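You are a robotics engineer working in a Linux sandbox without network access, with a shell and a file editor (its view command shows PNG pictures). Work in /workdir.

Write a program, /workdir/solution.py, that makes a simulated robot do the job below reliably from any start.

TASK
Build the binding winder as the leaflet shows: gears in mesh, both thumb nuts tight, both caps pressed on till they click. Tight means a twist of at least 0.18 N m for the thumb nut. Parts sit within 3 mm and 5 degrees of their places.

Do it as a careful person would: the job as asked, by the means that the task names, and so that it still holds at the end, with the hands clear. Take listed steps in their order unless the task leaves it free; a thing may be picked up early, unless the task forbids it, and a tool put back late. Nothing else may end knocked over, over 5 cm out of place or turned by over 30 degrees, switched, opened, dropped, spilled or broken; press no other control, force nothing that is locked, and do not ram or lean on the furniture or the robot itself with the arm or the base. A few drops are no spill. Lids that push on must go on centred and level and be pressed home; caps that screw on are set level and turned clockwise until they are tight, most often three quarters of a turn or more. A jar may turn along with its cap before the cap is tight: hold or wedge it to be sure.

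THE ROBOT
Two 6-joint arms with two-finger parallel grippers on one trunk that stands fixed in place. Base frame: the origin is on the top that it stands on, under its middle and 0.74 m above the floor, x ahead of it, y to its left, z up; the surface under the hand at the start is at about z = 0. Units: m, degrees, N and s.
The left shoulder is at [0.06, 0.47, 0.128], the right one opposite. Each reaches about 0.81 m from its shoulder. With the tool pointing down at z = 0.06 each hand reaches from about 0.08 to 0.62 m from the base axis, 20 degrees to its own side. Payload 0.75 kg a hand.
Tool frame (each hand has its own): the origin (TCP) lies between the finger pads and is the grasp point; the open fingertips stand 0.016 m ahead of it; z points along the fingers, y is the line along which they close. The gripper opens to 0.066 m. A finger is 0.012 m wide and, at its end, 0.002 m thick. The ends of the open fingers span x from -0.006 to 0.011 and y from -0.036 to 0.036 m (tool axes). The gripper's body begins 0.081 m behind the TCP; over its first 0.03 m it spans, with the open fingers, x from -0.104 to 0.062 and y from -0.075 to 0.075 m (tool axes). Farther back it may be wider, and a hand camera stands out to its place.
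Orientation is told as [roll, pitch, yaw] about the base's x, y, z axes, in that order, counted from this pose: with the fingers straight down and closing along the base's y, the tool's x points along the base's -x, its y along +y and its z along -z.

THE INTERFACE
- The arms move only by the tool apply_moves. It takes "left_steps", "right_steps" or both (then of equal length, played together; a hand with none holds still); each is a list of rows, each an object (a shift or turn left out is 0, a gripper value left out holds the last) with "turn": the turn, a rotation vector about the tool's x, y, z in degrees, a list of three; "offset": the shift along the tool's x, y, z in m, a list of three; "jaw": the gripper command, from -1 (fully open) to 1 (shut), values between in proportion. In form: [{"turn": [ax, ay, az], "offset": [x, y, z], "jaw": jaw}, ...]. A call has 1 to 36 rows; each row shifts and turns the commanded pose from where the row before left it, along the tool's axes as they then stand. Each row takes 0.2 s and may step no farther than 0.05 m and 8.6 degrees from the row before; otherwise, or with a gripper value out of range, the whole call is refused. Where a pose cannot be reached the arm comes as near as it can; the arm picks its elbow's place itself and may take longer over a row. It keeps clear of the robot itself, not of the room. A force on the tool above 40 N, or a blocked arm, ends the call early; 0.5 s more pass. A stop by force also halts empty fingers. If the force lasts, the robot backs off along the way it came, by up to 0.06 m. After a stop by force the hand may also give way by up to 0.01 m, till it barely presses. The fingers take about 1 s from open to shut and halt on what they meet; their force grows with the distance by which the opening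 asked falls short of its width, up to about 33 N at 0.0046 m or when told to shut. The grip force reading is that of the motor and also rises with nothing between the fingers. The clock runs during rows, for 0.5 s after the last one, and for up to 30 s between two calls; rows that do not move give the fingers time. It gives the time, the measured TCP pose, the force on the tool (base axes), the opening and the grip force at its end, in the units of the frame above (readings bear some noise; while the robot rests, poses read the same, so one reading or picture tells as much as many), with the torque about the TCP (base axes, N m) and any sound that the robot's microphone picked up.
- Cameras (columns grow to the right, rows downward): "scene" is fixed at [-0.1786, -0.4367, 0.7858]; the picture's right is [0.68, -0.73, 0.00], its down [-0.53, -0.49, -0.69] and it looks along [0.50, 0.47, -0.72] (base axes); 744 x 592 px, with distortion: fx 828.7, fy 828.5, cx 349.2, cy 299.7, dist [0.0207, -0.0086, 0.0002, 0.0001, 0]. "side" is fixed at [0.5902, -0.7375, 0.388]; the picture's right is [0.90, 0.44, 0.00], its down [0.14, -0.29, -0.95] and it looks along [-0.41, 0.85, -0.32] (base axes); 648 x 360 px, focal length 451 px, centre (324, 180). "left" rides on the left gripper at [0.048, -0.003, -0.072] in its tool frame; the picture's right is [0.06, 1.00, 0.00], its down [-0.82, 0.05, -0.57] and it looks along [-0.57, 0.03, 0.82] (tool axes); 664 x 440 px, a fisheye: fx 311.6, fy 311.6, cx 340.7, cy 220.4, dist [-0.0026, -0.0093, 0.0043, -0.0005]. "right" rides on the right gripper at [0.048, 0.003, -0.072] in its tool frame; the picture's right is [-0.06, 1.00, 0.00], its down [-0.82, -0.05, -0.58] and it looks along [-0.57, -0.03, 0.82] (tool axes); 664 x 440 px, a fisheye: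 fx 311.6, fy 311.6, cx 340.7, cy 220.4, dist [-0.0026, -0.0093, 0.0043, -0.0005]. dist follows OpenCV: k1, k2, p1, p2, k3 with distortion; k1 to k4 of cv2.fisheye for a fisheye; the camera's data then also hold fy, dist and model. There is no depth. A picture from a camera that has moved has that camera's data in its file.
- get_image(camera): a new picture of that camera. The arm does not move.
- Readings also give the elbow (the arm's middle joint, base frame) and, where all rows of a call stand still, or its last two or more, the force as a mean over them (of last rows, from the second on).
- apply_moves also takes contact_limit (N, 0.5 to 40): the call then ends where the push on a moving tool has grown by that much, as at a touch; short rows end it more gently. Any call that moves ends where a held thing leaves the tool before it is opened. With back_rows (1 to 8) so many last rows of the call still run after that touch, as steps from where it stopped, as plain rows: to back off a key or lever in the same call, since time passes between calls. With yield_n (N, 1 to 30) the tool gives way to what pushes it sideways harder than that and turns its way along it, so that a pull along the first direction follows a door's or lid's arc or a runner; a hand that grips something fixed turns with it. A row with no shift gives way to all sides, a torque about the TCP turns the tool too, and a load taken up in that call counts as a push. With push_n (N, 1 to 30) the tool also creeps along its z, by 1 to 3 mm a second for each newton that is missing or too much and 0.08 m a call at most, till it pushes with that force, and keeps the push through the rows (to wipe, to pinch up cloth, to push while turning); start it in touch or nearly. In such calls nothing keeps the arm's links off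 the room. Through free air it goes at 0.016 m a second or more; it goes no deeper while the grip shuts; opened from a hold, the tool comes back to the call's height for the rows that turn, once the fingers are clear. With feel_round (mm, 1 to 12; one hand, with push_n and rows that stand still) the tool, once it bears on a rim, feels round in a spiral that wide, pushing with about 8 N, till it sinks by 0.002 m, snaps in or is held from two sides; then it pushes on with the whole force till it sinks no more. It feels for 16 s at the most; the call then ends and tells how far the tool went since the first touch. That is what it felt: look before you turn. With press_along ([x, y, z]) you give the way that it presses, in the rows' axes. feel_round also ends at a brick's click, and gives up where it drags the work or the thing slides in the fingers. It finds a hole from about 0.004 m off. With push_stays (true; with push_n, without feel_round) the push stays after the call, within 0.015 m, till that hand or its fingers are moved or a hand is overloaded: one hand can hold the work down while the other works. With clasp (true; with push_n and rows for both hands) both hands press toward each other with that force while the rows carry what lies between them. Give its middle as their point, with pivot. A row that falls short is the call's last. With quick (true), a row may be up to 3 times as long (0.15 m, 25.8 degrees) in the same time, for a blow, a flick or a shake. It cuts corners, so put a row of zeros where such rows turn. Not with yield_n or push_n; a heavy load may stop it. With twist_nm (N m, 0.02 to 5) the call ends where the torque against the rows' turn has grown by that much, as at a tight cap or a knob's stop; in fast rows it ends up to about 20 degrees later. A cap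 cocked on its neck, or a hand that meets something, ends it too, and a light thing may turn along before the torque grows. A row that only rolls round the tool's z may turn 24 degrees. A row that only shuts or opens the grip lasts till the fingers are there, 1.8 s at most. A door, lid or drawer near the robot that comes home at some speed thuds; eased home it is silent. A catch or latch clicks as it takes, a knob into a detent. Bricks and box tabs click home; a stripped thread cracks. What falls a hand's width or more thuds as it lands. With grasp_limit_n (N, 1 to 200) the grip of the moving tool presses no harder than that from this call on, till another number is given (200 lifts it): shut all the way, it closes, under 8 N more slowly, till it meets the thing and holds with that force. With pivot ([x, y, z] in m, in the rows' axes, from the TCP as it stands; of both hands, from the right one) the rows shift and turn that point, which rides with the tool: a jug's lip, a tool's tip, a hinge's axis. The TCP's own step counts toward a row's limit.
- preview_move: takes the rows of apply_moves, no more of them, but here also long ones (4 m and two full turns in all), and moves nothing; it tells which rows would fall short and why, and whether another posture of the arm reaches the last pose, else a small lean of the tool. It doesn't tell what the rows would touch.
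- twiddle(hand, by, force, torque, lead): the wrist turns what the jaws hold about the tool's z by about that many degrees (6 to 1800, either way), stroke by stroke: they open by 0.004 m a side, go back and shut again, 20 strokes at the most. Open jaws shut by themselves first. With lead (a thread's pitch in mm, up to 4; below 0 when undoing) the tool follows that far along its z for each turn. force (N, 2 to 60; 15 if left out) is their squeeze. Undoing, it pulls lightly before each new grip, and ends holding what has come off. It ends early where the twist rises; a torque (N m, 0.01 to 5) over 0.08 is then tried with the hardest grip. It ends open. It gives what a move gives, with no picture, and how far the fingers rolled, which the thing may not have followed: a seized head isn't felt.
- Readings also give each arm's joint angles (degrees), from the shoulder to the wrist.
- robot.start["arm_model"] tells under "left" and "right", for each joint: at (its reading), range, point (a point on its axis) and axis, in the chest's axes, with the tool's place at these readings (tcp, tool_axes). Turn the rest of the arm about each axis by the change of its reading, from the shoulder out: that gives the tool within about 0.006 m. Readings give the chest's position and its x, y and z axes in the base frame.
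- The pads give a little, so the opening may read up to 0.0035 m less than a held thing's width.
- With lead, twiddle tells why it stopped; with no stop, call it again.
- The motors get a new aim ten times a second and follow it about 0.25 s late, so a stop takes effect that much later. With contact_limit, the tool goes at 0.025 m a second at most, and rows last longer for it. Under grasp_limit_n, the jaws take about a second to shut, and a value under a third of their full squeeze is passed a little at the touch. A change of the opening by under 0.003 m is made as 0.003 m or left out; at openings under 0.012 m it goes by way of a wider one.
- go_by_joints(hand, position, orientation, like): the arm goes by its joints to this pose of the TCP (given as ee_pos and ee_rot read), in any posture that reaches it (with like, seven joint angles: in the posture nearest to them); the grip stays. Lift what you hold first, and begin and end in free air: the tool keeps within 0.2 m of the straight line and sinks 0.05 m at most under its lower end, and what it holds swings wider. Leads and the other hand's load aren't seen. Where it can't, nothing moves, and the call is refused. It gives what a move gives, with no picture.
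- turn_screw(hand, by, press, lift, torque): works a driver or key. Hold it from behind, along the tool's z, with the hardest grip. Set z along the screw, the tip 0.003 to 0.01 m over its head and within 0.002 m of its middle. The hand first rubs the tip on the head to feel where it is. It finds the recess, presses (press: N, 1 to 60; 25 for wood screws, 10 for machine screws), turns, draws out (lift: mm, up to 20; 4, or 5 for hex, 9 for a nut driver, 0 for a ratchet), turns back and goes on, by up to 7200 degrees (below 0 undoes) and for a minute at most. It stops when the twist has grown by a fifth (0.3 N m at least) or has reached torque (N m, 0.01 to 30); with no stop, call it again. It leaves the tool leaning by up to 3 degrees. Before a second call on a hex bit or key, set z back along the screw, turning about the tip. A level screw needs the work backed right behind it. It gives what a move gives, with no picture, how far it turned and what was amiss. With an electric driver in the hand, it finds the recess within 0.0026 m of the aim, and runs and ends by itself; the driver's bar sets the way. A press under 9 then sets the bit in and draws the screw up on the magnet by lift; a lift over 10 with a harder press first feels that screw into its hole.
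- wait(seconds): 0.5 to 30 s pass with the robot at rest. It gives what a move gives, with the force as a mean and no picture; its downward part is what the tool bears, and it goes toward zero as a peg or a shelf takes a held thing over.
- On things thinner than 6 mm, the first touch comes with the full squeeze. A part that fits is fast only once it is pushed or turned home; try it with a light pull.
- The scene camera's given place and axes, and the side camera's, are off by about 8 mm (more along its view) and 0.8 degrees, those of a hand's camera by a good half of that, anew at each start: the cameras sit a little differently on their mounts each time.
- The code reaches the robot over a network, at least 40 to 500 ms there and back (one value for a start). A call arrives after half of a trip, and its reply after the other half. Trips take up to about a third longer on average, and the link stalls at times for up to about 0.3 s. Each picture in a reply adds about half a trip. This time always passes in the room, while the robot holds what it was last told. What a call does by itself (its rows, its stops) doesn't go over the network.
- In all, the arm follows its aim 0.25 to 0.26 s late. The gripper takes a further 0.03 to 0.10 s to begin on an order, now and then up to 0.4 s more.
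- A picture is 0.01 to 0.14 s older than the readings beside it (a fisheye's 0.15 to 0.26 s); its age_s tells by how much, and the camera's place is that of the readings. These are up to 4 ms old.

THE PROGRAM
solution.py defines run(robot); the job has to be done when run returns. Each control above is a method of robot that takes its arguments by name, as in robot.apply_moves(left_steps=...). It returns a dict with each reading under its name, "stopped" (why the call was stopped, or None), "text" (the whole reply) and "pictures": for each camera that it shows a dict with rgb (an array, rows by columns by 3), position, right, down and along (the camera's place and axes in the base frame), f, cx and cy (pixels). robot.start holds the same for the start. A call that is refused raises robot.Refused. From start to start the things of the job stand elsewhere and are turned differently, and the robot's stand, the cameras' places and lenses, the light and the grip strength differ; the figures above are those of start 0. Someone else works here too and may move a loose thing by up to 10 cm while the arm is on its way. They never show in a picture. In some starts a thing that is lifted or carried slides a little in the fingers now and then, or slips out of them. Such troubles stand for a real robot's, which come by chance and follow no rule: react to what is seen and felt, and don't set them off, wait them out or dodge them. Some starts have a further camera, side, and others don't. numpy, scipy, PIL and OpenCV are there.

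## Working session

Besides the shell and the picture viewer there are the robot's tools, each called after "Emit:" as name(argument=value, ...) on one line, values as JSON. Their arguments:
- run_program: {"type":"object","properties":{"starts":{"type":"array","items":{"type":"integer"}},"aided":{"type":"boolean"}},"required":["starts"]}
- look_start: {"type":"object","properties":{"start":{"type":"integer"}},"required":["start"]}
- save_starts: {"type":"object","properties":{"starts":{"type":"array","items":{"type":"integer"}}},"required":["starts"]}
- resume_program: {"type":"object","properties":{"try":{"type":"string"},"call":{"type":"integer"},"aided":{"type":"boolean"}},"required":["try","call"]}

Start 0 reads:
clock: 0.0
left_ee_pos: [0.3311, 0.1227, 0.2631]
left_ee_rot: [0.7, 0.5, -0.2]
left_wrist_force: [-0.7, 0.9, -0.2]
left_torque: [0.06, 0.01, 0.04]
left_finger_gap: 0.0661
left_gripper_force: 0.1
left_joint angles: [52.0, 18.5, 0.0, 58.2, 0.0, 104.3, 51.8]
left_elbow: [0.1531, 0.3501, 0.394]
right_ee_pos: [0.3388, -0.2439, 0.2282]
right_ee_rot: [-0.5, 0.7, 0.3]
right_wrist_force: [0.3, 0.3, 1.0]
right_torque: [0.03, -0.02, 0.01]
right_finger_gap: 0.0661
right_gripper_force: 0.1
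right_joint angles: [39.0, 0.5, 0.0, 89.4, 0.1, 91.0, 38.7]
right_elbow: [0.1081, -0.4311, 0.4281]
chest position: [-0.0001, 0.0, 0.128]
chest axes: [[1.0, 0.0, 0.0], [0.0, 1.0, 0.0], [0.0, 0.0, 1.0]]
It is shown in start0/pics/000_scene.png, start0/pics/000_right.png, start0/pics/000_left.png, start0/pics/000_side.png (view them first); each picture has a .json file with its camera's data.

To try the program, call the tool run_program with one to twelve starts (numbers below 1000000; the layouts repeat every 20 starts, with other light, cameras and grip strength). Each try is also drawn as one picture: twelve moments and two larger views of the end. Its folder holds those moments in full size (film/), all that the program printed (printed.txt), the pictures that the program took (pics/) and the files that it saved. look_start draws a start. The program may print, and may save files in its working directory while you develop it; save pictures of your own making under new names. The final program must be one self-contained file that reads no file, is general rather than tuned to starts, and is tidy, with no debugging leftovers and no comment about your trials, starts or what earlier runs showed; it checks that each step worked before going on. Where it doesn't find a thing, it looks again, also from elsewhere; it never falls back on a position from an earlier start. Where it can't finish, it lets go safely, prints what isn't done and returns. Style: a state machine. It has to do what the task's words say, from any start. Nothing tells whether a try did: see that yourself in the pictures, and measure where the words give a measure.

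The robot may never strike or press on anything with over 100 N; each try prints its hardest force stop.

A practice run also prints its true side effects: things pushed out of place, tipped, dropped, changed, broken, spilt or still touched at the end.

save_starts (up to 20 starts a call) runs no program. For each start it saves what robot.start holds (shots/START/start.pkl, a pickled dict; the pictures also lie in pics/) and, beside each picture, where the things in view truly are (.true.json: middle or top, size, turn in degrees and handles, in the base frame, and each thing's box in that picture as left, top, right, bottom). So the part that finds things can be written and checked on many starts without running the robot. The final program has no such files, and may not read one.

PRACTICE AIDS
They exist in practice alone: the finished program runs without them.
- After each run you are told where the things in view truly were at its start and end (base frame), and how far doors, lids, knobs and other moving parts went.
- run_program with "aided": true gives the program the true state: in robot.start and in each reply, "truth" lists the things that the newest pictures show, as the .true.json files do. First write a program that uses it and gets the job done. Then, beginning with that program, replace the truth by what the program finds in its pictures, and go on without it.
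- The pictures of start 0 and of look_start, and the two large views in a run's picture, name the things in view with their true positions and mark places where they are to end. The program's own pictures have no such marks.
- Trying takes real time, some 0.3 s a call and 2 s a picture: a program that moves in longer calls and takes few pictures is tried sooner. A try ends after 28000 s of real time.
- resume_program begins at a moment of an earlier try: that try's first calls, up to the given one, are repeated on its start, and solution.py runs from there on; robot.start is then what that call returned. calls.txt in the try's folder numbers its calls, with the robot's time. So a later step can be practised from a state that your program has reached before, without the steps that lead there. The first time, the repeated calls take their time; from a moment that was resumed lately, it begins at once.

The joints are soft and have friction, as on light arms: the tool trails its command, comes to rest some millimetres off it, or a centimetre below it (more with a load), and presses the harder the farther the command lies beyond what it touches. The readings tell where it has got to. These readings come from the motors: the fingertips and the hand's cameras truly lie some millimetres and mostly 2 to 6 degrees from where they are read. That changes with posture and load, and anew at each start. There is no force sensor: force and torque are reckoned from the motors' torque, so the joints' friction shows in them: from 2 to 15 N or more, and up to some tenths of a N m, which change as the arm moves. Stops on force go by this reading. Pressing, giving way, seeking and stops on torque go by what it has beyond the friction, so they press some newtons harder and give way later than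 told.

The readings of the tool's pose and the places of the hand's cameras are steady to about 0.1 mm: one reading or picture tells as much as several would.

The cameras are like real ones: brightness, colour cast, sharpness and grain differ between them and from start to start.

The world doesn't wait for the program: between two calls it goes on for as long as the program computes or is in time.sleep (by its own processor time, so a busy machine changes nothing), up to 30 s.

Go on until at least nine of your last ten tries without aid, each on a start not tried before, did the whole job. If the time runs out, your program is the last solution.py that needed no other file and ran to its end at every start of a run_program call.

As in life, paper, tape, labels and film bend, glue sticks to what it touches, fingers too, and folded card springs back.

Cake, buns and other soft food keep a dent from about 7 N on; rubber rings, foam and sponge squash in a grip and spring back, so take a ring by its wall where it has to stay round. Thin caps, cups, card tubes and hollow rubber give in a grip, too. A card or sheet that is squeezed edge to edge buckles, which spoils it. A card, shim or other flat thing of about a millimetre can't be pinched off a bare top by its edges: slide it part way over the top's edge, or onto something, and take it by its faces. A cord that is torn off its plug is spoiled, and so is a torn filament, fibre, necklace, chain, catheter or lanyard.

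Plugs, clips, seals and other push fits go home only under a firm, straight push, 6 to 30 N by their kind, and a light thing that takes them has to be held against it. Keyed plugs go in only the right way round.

```bash
cd /workdir; ls -laR . | head -60; nproc; free -g; python3 -c "import cv2, numpy, scipy; print(cv2.__version__, numpy.__version__, scipy.__version__)"; pip list 2>/dev/null
```

```text
.:
total 16
drwxr-xr-x  4 agent agent 4096 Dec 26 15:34 .
drwxr-xr-x 22 root  root  4096 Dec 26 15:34 ..
drwxr-xr-x  2 agent agent 4096 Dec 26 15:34 pics
drwxr-xr-x  3 agent agent 4096 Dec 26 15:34 start0

./pics:
total 8
drwxr-xr-x 2 agent agent 4096 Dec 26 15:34 .
drwxr-xr-x 4 agent agent 4096 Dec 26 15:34 ..

./start0:
total 12
drwxr-xr-x 3 agent agent 4096 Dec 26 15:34 .
drwxr-xr-x 4 agent agent 4096 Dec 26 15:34 ..
drwxr-xr-x 2 agent agent 4096 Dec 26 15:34 pics

./start0/pics:
total 1748
drwxr-xr-x 2 agent agent   4096 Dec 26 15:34 .
drwxr-xr-x 3 agent agent   4096 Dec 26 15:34 ..
-rw-r--r-- 1 agent agent    275 Jan  1  1970 000_left.json
-rw-r--r-- 1 agent agent 367092 Jan  1  1970 000_left.png
-rw-r--r-- 1 agent agent    276 Jan  1  1970 000_right.json
-rw-r--r-- 1 agent agent 371688 Jan  1  1970 000_right.png
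-rw-r--r-- 1 agent agent    277 Jan  1  1970 000_scene.json
-rw-r--r-- 1 agent agent 707818 Jan  1  1970 000_scene.png
-rw-r--r-- 1 agent agent    192 Jan  1  1970 000_side.json
-rw-r--r-- 1 agent agent 313265 Jan  1  1970 000_side.png
2
               total        used        free      shared  buff/cache   available
Mem:               3           0           3           0           0           3
Swap:              0           0           0
4.12.0 2.3.5 1.16.1
```

View /workdir/start0/pics/000_scene.png

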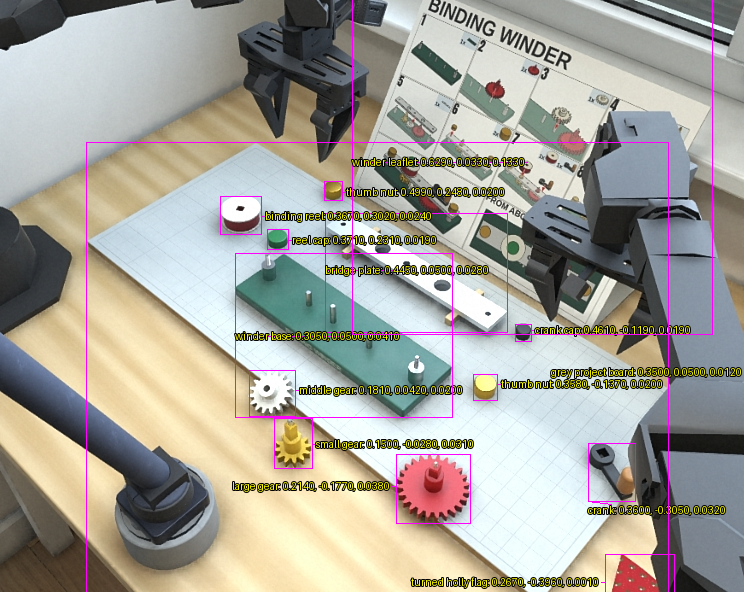

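View /workdir/start0/pics/000_right.png

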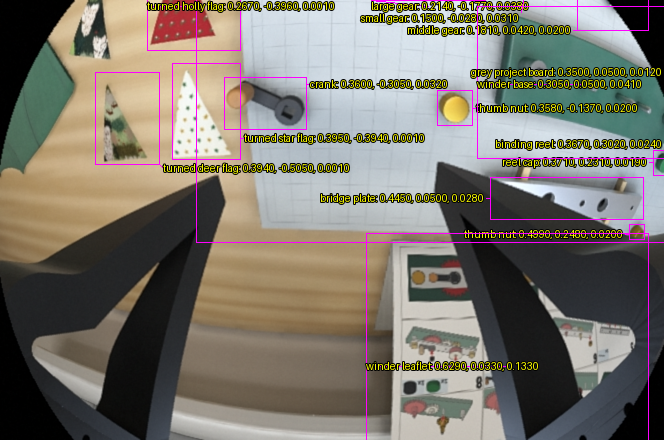

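View /workdir/start0/pics/000_left.png

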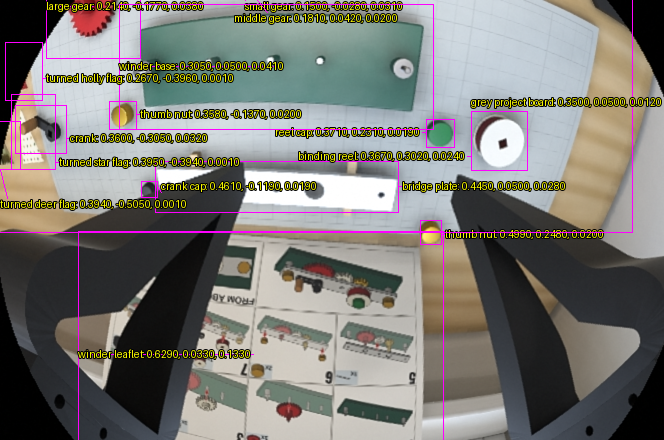

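View /workdir/start0/pics/000_side.png

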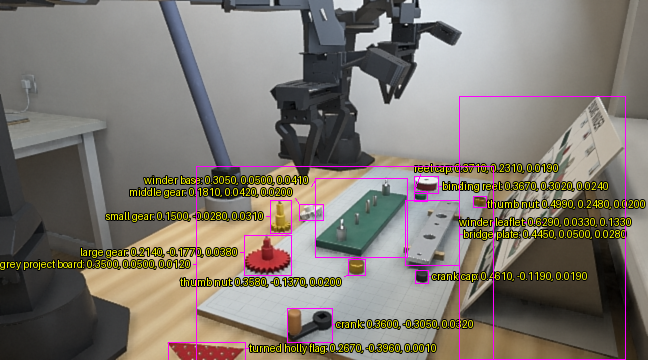

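Emit:
save_starts(starts=[0,1,2,3,4,5,6,7,8,9,10,11,12,13,14,15,16,17,18,19])

```text
shots/0: start.pkl, pics/000_scene.true.json, pics/000_right.true.json, pics/000_left.true.json, pics/000_side.true.json
shots/1: start.pkl, pics/000_scene.true.json, pics/000_right.true.json, pics/000_left.true.json, pics/000_side.true.json
shots/2: start.pkl, pics/000_scene.true.json, pics/000_right.true.json, pics/000_left.true.json, pics/000_side.true.json
shots/3: start.pkl, pics/000_scene.true.json, pics/000_right.true.json, pics/000_left.true.json, pics/000_side.true.json
shots/4: start.pkl, pics/000_scene.true.json, pics/000_right.true.json, pics/000_left.true.json, pics/000_side.true.json
shots/5: start.pkl, pics/000_scene.true.json, pics/000_right.true.json, pics/000_left.true.json, pics/000_side.true.json
shots/6: start.pkl, pics/000_scene.true.json, pics/000_right.true.json, pics/000_left.true.json, pics/000_side.true.json
shots/7: start.pkl, pics/000_scene.true.json, pics/000_right.true.json, pics/000_left.true.json, pics/000_side.true.json
shots/8: start.pkl, pics/000_scene.true.json, pics/000_right.true.json, pics/000_left.true.json, pics/000_side.true.json
shots/9: start.pkl, pics/000_scene.true.json, pics/000_right.true.json, pics/000_left.true.json, pics/000_side.true.json
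shots/10: start.pkl, pics/000_scene.true.json, pics/000_right.true.json, pics/000_left.true.json, pics/000_side.true.json
shots/11: start.pkl, pics/000_scene.true.json, pics/000_right.true.json, pics/000_left.true.json, pics/000_side.true.json
shots/12: start.pkl, pics/000_scene.true.json, pics/000_right.true.json, pics/000_left.true.json, pics/000_side.true.json
shots/13: start.pkl, pics/000_scene.true.json, pics/000_right.true.json, pics/000_left.true.json, pics/000_side.true.json
shots/14: start.pkl, pics/000_scene.true.json, pics/000_right.true.json, pics/000_left.true.json, pics/000_side.true.json
shots/15: start.pkl, pics/000_scene.true.json, pics/000_right.true.json, pics/000_left.true.json, pics/000_side.true.json
shots/16: start.pkl, pics/000_scene.true.json, pics/000_right.true.json, pics/000_left.true.json, pics/000_side.true.json
shots/17: start.pkl, pics/000_scene.true.json, pics/000_right.true.json, pics/000_left.true.json, pics/000_side.true.json
shots/18: start.pkl, pics/000_scene.true.json, pics/000_right.true.json, pics/000_left.true.json, pics/000_side.true.json
shots/19: start.pkl, pics/000_scene.true.json, pics/000_right.true.json, pics/000_left.true.json, pics/000_side.true.json
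```

```bash
cd /workdir; cat start0/pics/*.json; ls -R shots | head -40; ls pics | head
```

```text
{"position": [0.2839, 0.1195, 0.3352], "right": [-0.0553, 0.9984, 0.0133], "down": [0.8224, 0.038, 0.5676], "along": [0.5662, 0.0424, -0.8232], "f": 311.6, "cx": 340.7, "cy": 220.4, "fy": 311.6, "dist": [-0.0026, -0.0093, 0.0043, -0.0005], "model": "fisheye", "age_s": 0.198}{"position": [0.2918, -0.2404, 0.3006], "right": [0.0554, 0.9984, -0.0086], "down": [0.824, -0.0408, 0.5651], "along": [0.564, -0.0383, -0.8249], "f": 311.6, "cx": 340.7, "cy": 220.4, "fy": 311.6, "dist": [-0.0026, -0.0093, 0.0043, -0.0005], "model": "fisheye", "age_s": 0.23}{"position": [-0.1786, -0.4367, 0.7858], "right": [0.6841, -0.7294, 0.0], "down": [-0.527, -0.4943, -0.6913], "along": [0.5042, 0.4729, -0.7226], "f": 828.7, "cx": 349.2, "cy": 299.7, "fy": 828.5, "dist": [0.0207, -0.0086, 0.0002, 0.0001, 0], "model": "radial", "age_s": 0.084}{"position": [0.5902, -0.7375, 0.388], "right": [0.9, 0.4358, 0.0], "down": [0.1413, -0.2918, -0.946], "along": [-0.4123, 0.8514, -0.3242], "f": 451.0, "cx": 324.0, "cy": 180.0, "age_s": 0.07}shots:
0
1
10
11
12
13
14
15
16
17
18
19
2
3
4
5
6
7
8
9

shots/0:
pics
start.pkl

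shots/0/pics:
000_left.json
000_left.png
000_left.true.json
000_right.json
000_right.png
000_right.true.json
000_scene.json
000_scene.png
000_scene.true.json
000_side.json
000_side.png
000_side.true.json
```

```bash
cd /workdir; cat shots/0/pics/000_scene.true.json; echo; python3 -c "
import pickle,numpy as np
d=pickle.load(open('shots/0/start.pkl','rb'))
for k,v in d.items():
    if k=='pictures':
        for c,p in v.items(): print(c,{a:(b.shape if a=='rgb' else b) for a,b in p.items()})
    else: print(k,':',v)
"
```

```text
{"time_s": 0.0, "things": [{"name": "large gear", "centre": [0.214, -0.177, 0.038], "size": [0.077, 0.077, 0.052], "yaw": 16.0, "tilt": 0, "foot_top_z": [0.012, 0.065], "box": [396, 454, 470, 523]}, {"name": "small gear", "centre": [0.15, -0.028, 0.031], "size": [0.041, 0.041, 0.062], "yaw": -98.0, "tilt": 0, "foot_top_z": [0.0, 0.063], "box": [274, 418, 312, 468]}, {"name": "middle gear", "centre": [0.181, 0.042, 0.02], "size": [0.052, 0.052, 0.021], "yaw": 102.0, "tilt": 22, "foot_top_z": [-0.002, 0.041], "box": [249, 370, 295, 416]}, {"name": "bridge plate", "centre": [0.445, 0.05, 0.028], "size": [0.28, 0.04, 0.008], "yaw": -90.0, "tilt": 0, "foot_top_z": [0.024, 0.032], "box": [325, 213, 507, 332]}, {"name": "crank", "centre": [0.36, -0.305, 0.032], "size": [0.066, 0.025, 0.04], "yaw": -117.0, "tilt": 0, "foot_top_z": [0.012, 0.052], "box": [588, 443, 635, 501]}, {"name": "binding reel", "centre": [0.367, 0.302, 0.024], "size": [0.055, 0.055, 0.024], "yaw": -153.0, "tilt": 0, "foot_top_z": [0.012, 0.036], "box": [220, 196, 261, 234]}, {"name": "thumb nut", "centre": [0.499, 0.248, 0.02], "size": [0.026, 0.026, 0.016], "yaw": 1.0, "tilt": 0, "foot_top_z": [0.012, 0.028], "box": [324, 181, 342, 200]}, {"name": "thumb nut", "centre": [0.358, -0.137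, 0.02], "size": [0.026, 0.026, 0.016], "yaw": 152.0, "tilt": 0, "foot_top_z": [0.012, 0.028], "box": [473, 374, 497, 400]}, {"name": "crank cap", "centre": [0.461, -0.119, 0.019], "size": [0.019, 0.019, 0.013], "yaw": 110.0, "tilt": 0, "foot_top_z": [0.012, 0.025], "box": [515, 324, 531, 341]}, {"name": "reel cap", "centre": [0.371, 0.231, 0.019], "size": [0.028, 0.028, 0.013], "yaw": -102.0, "tilt": 0, "foot_top_z": [0.012, 0.025], "box": [267, 229, 288, 249]}, {"name": "winder base", "centre": [0.305, 0.05, 0.041], "size": [0.29, 0.09, 0.058], "yaw": -90.0, "tilt": 0, "foot_top_z": [0.012, 0.07], "box": [235, 253, 452, 417]}, {"name": "grey project board", "centre": [0.35, 0.05, 0.012], "size": [0.76, 0.32, 0.024], "yaw": -90.0, "tilt": 0, "foot_top_z": [0.0, 0.024], "box": [86, 142, 668, 606]}, {"name": "turned star flag", "centre": [0.395, -0.394, 0.001], "corners": [[0.322, -0.394, 0.0], [0.322, -0.394, 0.0], [0.422, -0.432, 0.001], [0.42, -0.356, 0.001]], "top_z": 0.003, "own_corners": [[0.422, -0.432, 0.001], [0.42, -0.356, 0.001], [0.322, -0.394, 0.0], [0.322, -0.394, 0.0]], "lies_open": 1.0}, {"name": "turned holly flag", "centre": [0.267, -0.396, 0.001], "corners": [[0.193, -0.393, 0.0], [0.193, -0.393, 0.0], [0.291, -0.435, 0.001], [0.294, -0.36, 0.001]], "top_z": 0.003, "own_corners": [[0.291, -0.435, 0.001], [0.294, -0.36, 0.001], [0.193, -0.393, 0.0], [0.193, -0.393, 0.0]], "lies_open": 1.0, "box": [605, 554, 674, 615]}, {"name": "turned deer flag", "centre": [0.394, -0.505, 0.001], "corners": [[0.32, -0.505, 0.001], [0.32, -0.505, 0.001], [0.42, -0.543, 0.001], [0.42, -0.467, 0.001]], "top_z": 0.002, "own_corners": [[0.42, -0.543, 0.001], [0.42, -0.467, 0.001], [0.32, -0.505, 0.001], [0.32, -0.505, 0.001]], "lies_open": 1.0}, {"name": "winder leaflet", "centre":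 [0.629, 0.033, 0.133], "size": [0.42, 0.193, 0.265], "yaw": -91.0, "tilt": 0, "foot_top_z": [0.0, 0.265], "box": [352, -12, 712, 334]}]}
stopped : None
text : clock: 0.0
left_ee_pos: [0.3311, 0.1227, 0.2631]
left_ee_rot: [0.7, 0.5, -0.2]
left_wrist_force: [-0.7, 0.9, -0.2]
left_torque: [0.06, 0.01, 0.04]
left_finger_gap: 0.0661
left_gripper_force: 0.1
left_joint angles: [52.0, 18.5, 0.0, 58.2, 0.0, 104.3, 51.8]
left_elbow: [0.1531, 0.3501, 0.394]
right_ee_pos: [0.3388, -0.2439, 0.2282]
right_ee_rot: [-0.5, 0.7, 0.3]
right_wrist_force: [0.3, 0.3, 1.0]
right_torque: [0.03, -0.02, 0.01]
right_finger_gap: 0.0661
right_gripper_force: 0.1
right_joint angles: [39.0, 0.5, 0.0, 89.4, 0.1, 91.0, 38.7]
right_elbow: [0.1081, -0.4311, 0.4281]
chest position: [-0.0001, 0.0, 0.128]
chest axes: [[1.0, 0.0, 0.0], [0.0, 1.0, 0.0], [0.0, 0.0, 1.0]]
clock : 0.0
left_ee_pos : [0.3311, 0.1227, 0.2631]
left_ee_rot : [0.7, 0.5, -0.2]
left_wrist_force : [-0.7, 0.9, -0.2]
left_torque : [0.06, 0.01, 0.04]
left_finger_gap : 0.0661
left_gripper_force : 0.1
left_joint angles : [52.0, 18.5, 0.0, 58.2, 0.0, 104.3, 51.8]
left_elbow : [0.1531, 0.3501, 0.394]
right_ee_pos : [0.3388, -0.2439, 0.2282]
right_ee_rot : [-0.5, 0.7, 0.3]
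right_wrist_force : [0.3, 0.3, 1.0]
right_torque : [0.03, -0.02, 0.01]
right_finger_gap : 0.0661
right_gripper_force : 0.1
right_joint angles : [39.0, 0.5, 0.0, 89.4, 0.1, 91.0, 38.7]
right_elbow : [0.1081, -0.4311, 0.4281]
chest position : [-0.0001, 0.0, 0.128]
chest axes : [[1.0, 0.0, 0.0], [0.0, 1.0, 0.0], [0.0, 0.0, 1.0]]
scene {'position': array([-0.1786, -0.4367,  0.7858]), 'right': array([ 0.6841, -0.7294,  0.    ]), 'down': array([-0.527 , -0.4943, -0.6913]), 'along': array([ 0.5042,  0.4729, -0.7226]), 'f': 828.7, 'cx': 349.2, 'cy': 299.7, 'fy': 828.5, 'dist': array([ 0.0207, -0.0086,  0.0002,  0.0001,  0.    ]), 'model': 'radial', 'age_s': 0.084, 'rgb': (592, 744, 3)}
right {'position': array([ 0.2918, -0.2404,  0.3006]), 'right': array([ 0.0554,  0.9984, -0.0086]), 'down': array([ 0.824 , -0.0408,  0.5651]), 'along': array([ 0.564 , -0.0383, -0.8249]), 'f': 311.6, 'cx': 340.7, 'cy': 220.4, 'fy': 311.6, 'dist': array([-0.0026, -0.0093,  0.0043, -0.0005]), 'model': 'fisheye', 'age_s': 0.23, 'rgb': (440, 664, 3)}
left {'position': array([0.2839, 0.1195, 0.3352]), 'right': array([-0.0553,  0.9984,  0.0133]), 'down': array([0.8224, 0.038 , 0.5676]), 'along': array([ 0.5662,  0.0424, -0.8232]), 'f': 311.6, 'cx': 340.7, 'cy': 220.4, 'fy': 311.6, 'dist': array([-0.0026, -0.0093,  0.0043, -0.0005]), 'model': 'fisheye', 'age_s': 0.198, 'rgb': (440, 664, 3)}
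side {'position': array([ 0.5902, -0.7375,  0.388 ]), 'right': array([0.9   , 0.4358, 0.    ]), 'down': array([ 0.1413, -0.2918, -0.946 ]), 'along': array([-0.4123,  0.8514, -0.3242]), 'f': 451.0, 'cx': 324.0, 'cy': 180.0, 'age_s': 0.07, 'rgb': (360, 648, 3)}
arm_model : {'left': {'at': [52.05, 18.51, 0.0, 58.16, 0.01, 104.26, 51.78], 'range': [[-175.0, 175.0], [-104.0, 70.0], [0.0, 0.0], [2.0, 178.0], [-175.0, 175.0], [-105.0, 126.0], [-175.0, 175.0]], 'point': [[0.06, 0.47, -0.048], [0.06, 0.47, 0.0], [0.06, 0.47, 0.0], [0.1533, 0.3504, 0.2656], [0.273, 0.1969, 0.3117], [0.3328, 0.1202, 0.3348], [0.3318, 0.1215, 0.23]], 'axis': [[0.0, 0.0, -1.0], [0.7885, 0.615, 0.0], [0.0, 0.0, 0.0], [0.7885, 0.615, 0.0], [-0.5984, 0.7673, -0.2306], [0.7886, 0.615, -0.0002], [0.0101, -0.0126, 0.9999]], 'slides': [False, False, False, False, False, False, False], 'tcp': [0.3309, 0.1227, 0.1351], 'tool_axes': [[-0.9999, 0.004, 0.0093], [0.0041, 0.9999, 0.0126], [-0.0093, 0.0126, -0.9999]]}, 'right': {'at': [39.04, 0.49, 0.0, 89.41, 0.1, 90.97, 38.74], 'range': [[-175.0, 175.0], [-104.0, 70.0], [0.0, 0.0], [2.0, 178.0], [-175.0, 175.0], [-105.0, 126.0], [-175.0, 175.0]], 'point': [[0.06, -0.47, -0.048], [0.06, -0.47, 0.0], [0.06, -0.47, 0.0], [0.1083, -0.4309, 0.2995], [0.2636, -0.3049, 0.2999], [0.3413, -0.2419, 0.3], [0.3399, -0.2428, 0.1953]], 'axis': [[0.0, 0.0, 1.0], [-0.6299, 0.7767, 0.0], [0.0, 0.0, 0.0], [-0.6299, 0.7767, 0.0], [0.7767, 0.6299, 0.0018], [-0.6299, 0.7767, 0.0017], [-0.0129, -0.0083, -0.9999]], 'slides': [False, False, False, False, False, False, False], 'tcp': [0.3388, -0.2436, 0.1003], 'tool_axes': [[-0.9999, -0.0044, 0.0121], [-0.0045, 1.0, -0.0082], [-0.0121, -0.0083, -0.9999]]}}
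```

View /workdir/shots/0/pics/000_scene.png

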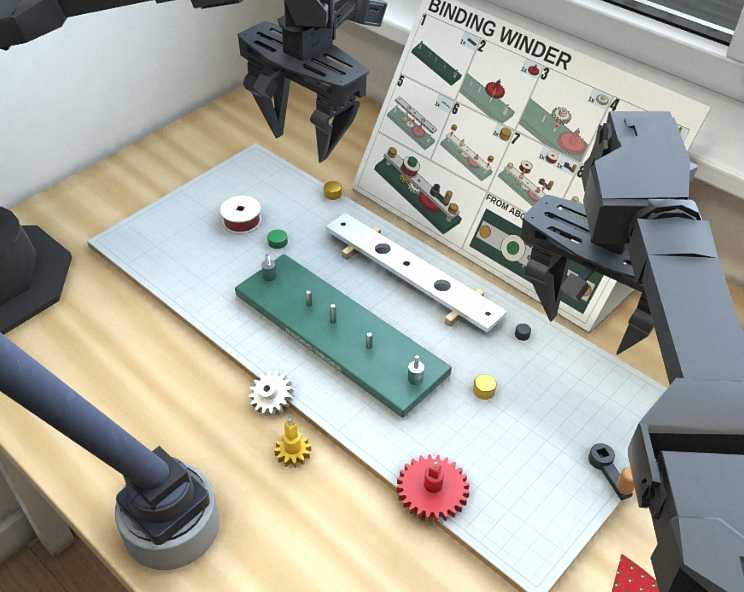

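```bash
cd /workdir; mkdir -p view; cat > mont.py <<'E'
import sys, cv2, numpy as np
def mont(files, out, cols=2, scale=1.0, labels=None):
    ims=[cv2.imread(f) if isinstance(f,str) else f for f in files]
    ims=[cv2.resize(i,None,fx=scale,fy=scale,interpolation=cv2.INTER_CUBIC if scale>1 else cv2.INTER_AREA) for i in ims]
    h=max(i.shape[0] for i in ims); w=max(i.shape[1] for i in ims)
    rows=(len(ims)+cols-1)//cols
    M=np.zeros((rows*h,cols*w,3),np.uint8)
    for k,i in enumerate(ims):
        r,c=divmod(k,cols); M[r*h:r*h+i.shape[0],c*w:c*w+i.shape[1]]=i
        t=labels[k] if labels else (files[k][-28:] if isinstance(files[k],str) else str(k))
        cv2.putText(M,t,(c*w+4,r*h+14),cv2.FONT_HERSHEY_SIMPLEX,0.45,(255,0,255),1,cv2.LINE_AA)
    cv2.imwrite(out,M)
if __name__=='__main__':
    mont(sys.argv[4:],sys.argv[1],int(sys.argv[2]),float(sys.argv[3]))
E
python3 mont.py view/a.png 3 0.85 shots/{1,2,3,4,5,6}/pics/000_scene.png
python3 - <<'E'
import json,glob
for s in range(20):
    T={}
    for f in glob.glob(f'/workdir/shots/{s}/pics/*.true.json'):
        for t in json.load(open(f))['things']:
            T[(t['name'],tuple(t['centre']))]=t
    print('---',s)
    print('; '.join(f"{t['name']} {t['centre']} y{t.get('yaw')} t{t.get('tilt')}" for k,t in sorted(T.items()) if 'flag' not in t['name'])) if s<6 else None
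    if s<6: print([(t['name'],t.get('size')) for k,t in sorted(T.items()) if 'flag' not in t['name']])
E
```

```text
--- 0
binding reel [0.367, 0.302, 0.024] y-153.0 t0; bridge plate [0.445, 0.05, 0.028] y-90.0 t0; crank [0.36, -0.305, 0.032] y-117.0 t0; crank cap [0.461, -0.119, 0.019] y110.0 t0; grey project board [0.35, 0.05, 0.012] y-90.0 t0; large gear [0.214, -0.177, 0.038] y16.0 t0; middle gear [0.181, 0.042, 0.02] y102.0 t22; reel cap [0.371, 0.231, 0.019] y-102.0 t0; small gear [0.15, -0.028, 0.031] y-98.0 t0; thumb nut [0.358, -0.137, 0.02] y152.0 t0; thumb nut [0.499, 0.248, 0.02] y1.0 t0; winder base [0.305, 0.05, 0.041] y-90.0 t0; winder leaflet [0.629, 0.033, 0.133] y-91.0 t0
[('binding reel', [0.055, 0.055, 0.024]), ('bridge plate', [0.28, 0.04, 0.008]), ('crank', [0.066, 0.025, 0.04]), ('crank cap', [0.019, 0.019, 0.013]), ('grey project board', [0.76, 0.32, 0.024]), ('large gear', [0.077, 0.077, 0.052]), ('middle gear', [0.052, 0.052, 0.021]), ('reel cap', [0.028, 0.028, 0.013]), ('small gear', [0.041, 0.041, 0.062]), ('thumb nut', [0.026, 0.026, 0.016]), ('thumb nut', [0.026, 0.026, 0.016]), ('winder base', [0.29, 0.09, 0.058]), ('winder leaflet', [0.42, 0.193, 0.265])]
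--- 1
binding reel [0.417, 0.385, 0.024] y-105.0 t0; bridge plate [0.445, 0.1, 0.028] y-90.0 t0; crank [0.37, -0.262, 0.032] y158.0 t0; crank cap [0.495, -0.039, 0.019] y-56.0 t0; grey project board [0.35, 0.1, 0.012] y-90.0 t0; large gear [0.265, -0.195, 0.038] y-168.0 t0; middle gear [0.21, 0.29, 0.023] y154.0 t0; reel cap [0.392, 0.238, 0.019] y102.0 t0; small gear [0.23, 0.463, 0.043] y-40.0 t0; thumb nut [0.438, -0.113, 0.02] y44.0 t0; thumb nut [0.456, 0.272, 0.02] y-88.0 t0; winder base [0.305, 0.1, 0.041] y-90.0 t0; winder leaflet [0.625, 0.1, 0.133] y-90.0 t0
[('binding reel', [0.055, 0.055, 0.024]), ('bridge plate', [0.28, 0.04, 0.008]), ('crank', [0.066, 0.025, 0.04]), ('crank cap', [0.019, 0.019, 0.013]), ('grey project board', [0.76, 0.32, 0.024]), ('large gear', [0.077, 0.077, 0.052]), ('middle gear', [0.052, 0.052, 0.021]), ('reel cap', [0.028, 0.028, 0.013]), ('small gear', [0.041, 0.041, 0.062]), ('thumb nut', [0.026, 0.026, 0.016]), ('thumb nut', [0.026, 0.026, 0.016]), ('winder base', [0.29, 0.09, 0.058]), ('winder leaflet', [0.42, 0.193, 0.265])]
--- 2
binding reel [0.346, 0.314, 0.024] y21.0 t0; bridge plate [0.445, 0.05, 0.028] y-90.0 t0; crank [0.379, -0.31, 0.032] y-146.0 t0; crank cap [0.497, -0.136, 0.019] y1.0 t0; grey project board [0.35, 0.05, 0.012] y-90.0 t0; large gear [0.278, -0.224, 0.038] y-80.0 t0; middle gear [0.171, 0.327, 0.018] y175.0 t16; reel cap [0.467, 0.264, 0.019] y-105.0 t0; small gear [0.21, 0.418, 0.043] y127.0 t0; thumb nut [0.396, 0.183, 0.02] y164.0 t0; thumb nut [0.405, -0.145, 0.02] y167.0 t0; winder base [0.305, 0.05, 0.041] y-90.0 t0; winder leaflet [0.625, 0.05, 0.133] y-90.0 t0
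[('binding reel', [0.055, 0.055, 0.024]), ('bridge plate', [0.28, 0.04, 0.008]), ('crank', [0.066, 0.025, 0.04]), ('crank cap', [0.019, 0.019, 0.013]), ('grey project board', [0.76, 0.32, 0.024]), ('large gear', [0.077, 0.077, 0.052]), ('middle gear', [0.052, 0.052, 0.021]), ('reel cap', [0.028, 0.028, 0.013]), ('small gear', [0.041, 0.041, 0.062]), ('thumb nut', [0.026, 0.026, 0.016]), ('thumb nut', [0.026, 0.026, 0.016]), ('winder base', [0.29, 0.09, 0.058]), ('winder leaflet', [0.42, 0.193, 0.265])]
--- 3
binding reel [0.41, 0.407, 0.024] y32.0 t0; bridge plate [0.445, 0.05, 0.028] y-90.0 t0; crank [0.523, -0.225, 0.029] y-172.0 t17; crank cap [0.39, -0.141, 0.019] y-122.0 t0; grey project board [0.35, 0.05, 0.012] y-90.0 t0; large gear [0.193, -0.187, 0.038] y3.0 t0; middle gear [0.192, 0.119, 0.023] y151.0 t0; reel cap [0.331, 0.234, 0.019] y-178.0 t0; small gear [0.292, 0.338, 0.043] y-115.0 t0; thumb nut [0.375, 0.241, 0.02] y-16.0 t0; thumb nut [0.377, 0.007, 0.02] y-95.0 t0; winder base [0.305, 0.05, 0.041] y-90.0 t0; winder leaflet [0.625, 0.05, 0.133] y-90.0 t0
[('binding reel', [0.055, 0.055, 0.024]), ('bridge plate', [0.28, 0.04, 0.008]), ('crank', [0.066, 0.025, 0.04]), ('crank cap', [0.019, 0.019, 0.013]), ('grey project board', [0.76, 0.32, 0.024]), ('large gear', [0.077, 0.077, 0.052]), ('middle gear', [0.052, 0.052, 0.021]), ('reel cap', [0.028, 0.028, 0.013]), ('small gear', [0.041, 0.041, 0.062]), ('thumb nut', [0.026, 0.026, 0.016]), ('thumb nut', [0.026, 0.026, 0.016]), ('winder base', [0.29, 0.09, 0.058]), ('winder leaflet', [0.42, 0.193, 0.265])]
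--- 4
binding reel [0.42, 0.345, 0.024] y-26.0 t0; bridge plate [0.445, 0.05, 0.028] y-90.0 t0; crank [0.374, -0.29, 0.032] y-5.0 t0; crank cap [0.442, -0.115, 0.019] y17.0 t0; grey project board [0.35, 0.05, 0.012] y-90.0 t0; large gear [0.175, -0.065, 0.035] y-80.0 t15; middle gear [0.206, 0.407, 0.023] y-91.0 t0; reel cap [0.456, 0.233, 0.019] y153.0 t0; small gear [0.292, 0.45, 0.037] y20.0 t25; thumb nut [0.373, 0.231, 0.02] y144.0 t0; thumb nut [0.381, 0.055, 0.02] y-48.0 t0; winder base [0.305, 0.05, 0.041] y-90.0 t0; winder leaflet [0.623, 0.056, 0.133] y-90.0 t0
[('binding reel', [0.055, 0.055, 0.024]), ('bridge plate', [0.28, 0.04, 0.008]), ('crank', [0.066, 0.025, 0.04]), ('crank cap', [0.019, 0.019, 0.013]), ('grey project board', [0.76, 0.32, 0.024]), ('large gear', [0.077, 0.077, 0.052]), ('middle gear', [0.052, 0.052, 0.021]), ('reel cap', [0.028, 0.028, 0.013]), ('small gear', [0.041, 0.041, 0.062]), ('thumb nut', [0.026, 0.026, 0.016]), ('thumb nut', [0.026, 0.026, 0.016]), ('winder base', [0.29, 0.09, 0.058]), ('winder leaflet', [0.42, 0.193, 0.265])]
--- 5
binding reel [0.461, 0.399, 0.024] y-159.0 t0; bridge plate [0.445, 0.05, 0.028] y-90.0 t0; crank [0.385, -0.242, 0.032] y139.0 t0; crank cap [0.391, -0.15, 0.019] y-123.0 t0; grey project board [0.35, 0.05, 0.012] y-90.0 t0; large gear [0.167, -0.115, 0.034] y6.0 t12; middle gear [0.164, 0.028, 0.017] y-124.0 t14; reel cap [0.444, 0.251, 0.019] y7.0 t0; small gear [0.158, 0.185, 0.031] y-145.0 t0; thumb nut [0.368, 0.247, 0.02] y78.0 t0; thumb nut [0.438, -0.134, 0.02] y50.0 t0; winder base [0.305, 0.05, 0.041] y-90.0 t0; winder leaflet [0.631, 0.053, 0.133] y-90.0 t0
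[('binding reel', [0.055, 0.055, 0.024]), ('bridge plate', [0.28, 0.04, 0.008]), ('crank', [0.066, 0.025, 0.04]), ('crank cap', [0.019, 0.019, 0.013]), ('grey project board', [0.76, 0.32, 0.024]), ('large gear', [0.077, 0.077, 0.052]), ('middle gear', [0.052, 0.052, 0.021]), ('reel cap', [0.028, 0.028, 0.013]), ('small gear', [0.041, 0.041, 0.062]), ('thumb nut', [0.026, 0.026, 0.016]), ('thumb nut', [0.026, 0.026, 0.016]), ('winder base', [0.29, 0.09, 0.058]), ('winder leaflet', [0.42, 0.193, 0.265])]
--- 6
--- 7
--- 8
--- 9
--- 10
--- 11
--- 12
--- 13
--- 14
--- 15
--- 16
--- 17
--- 18
--- 19
```

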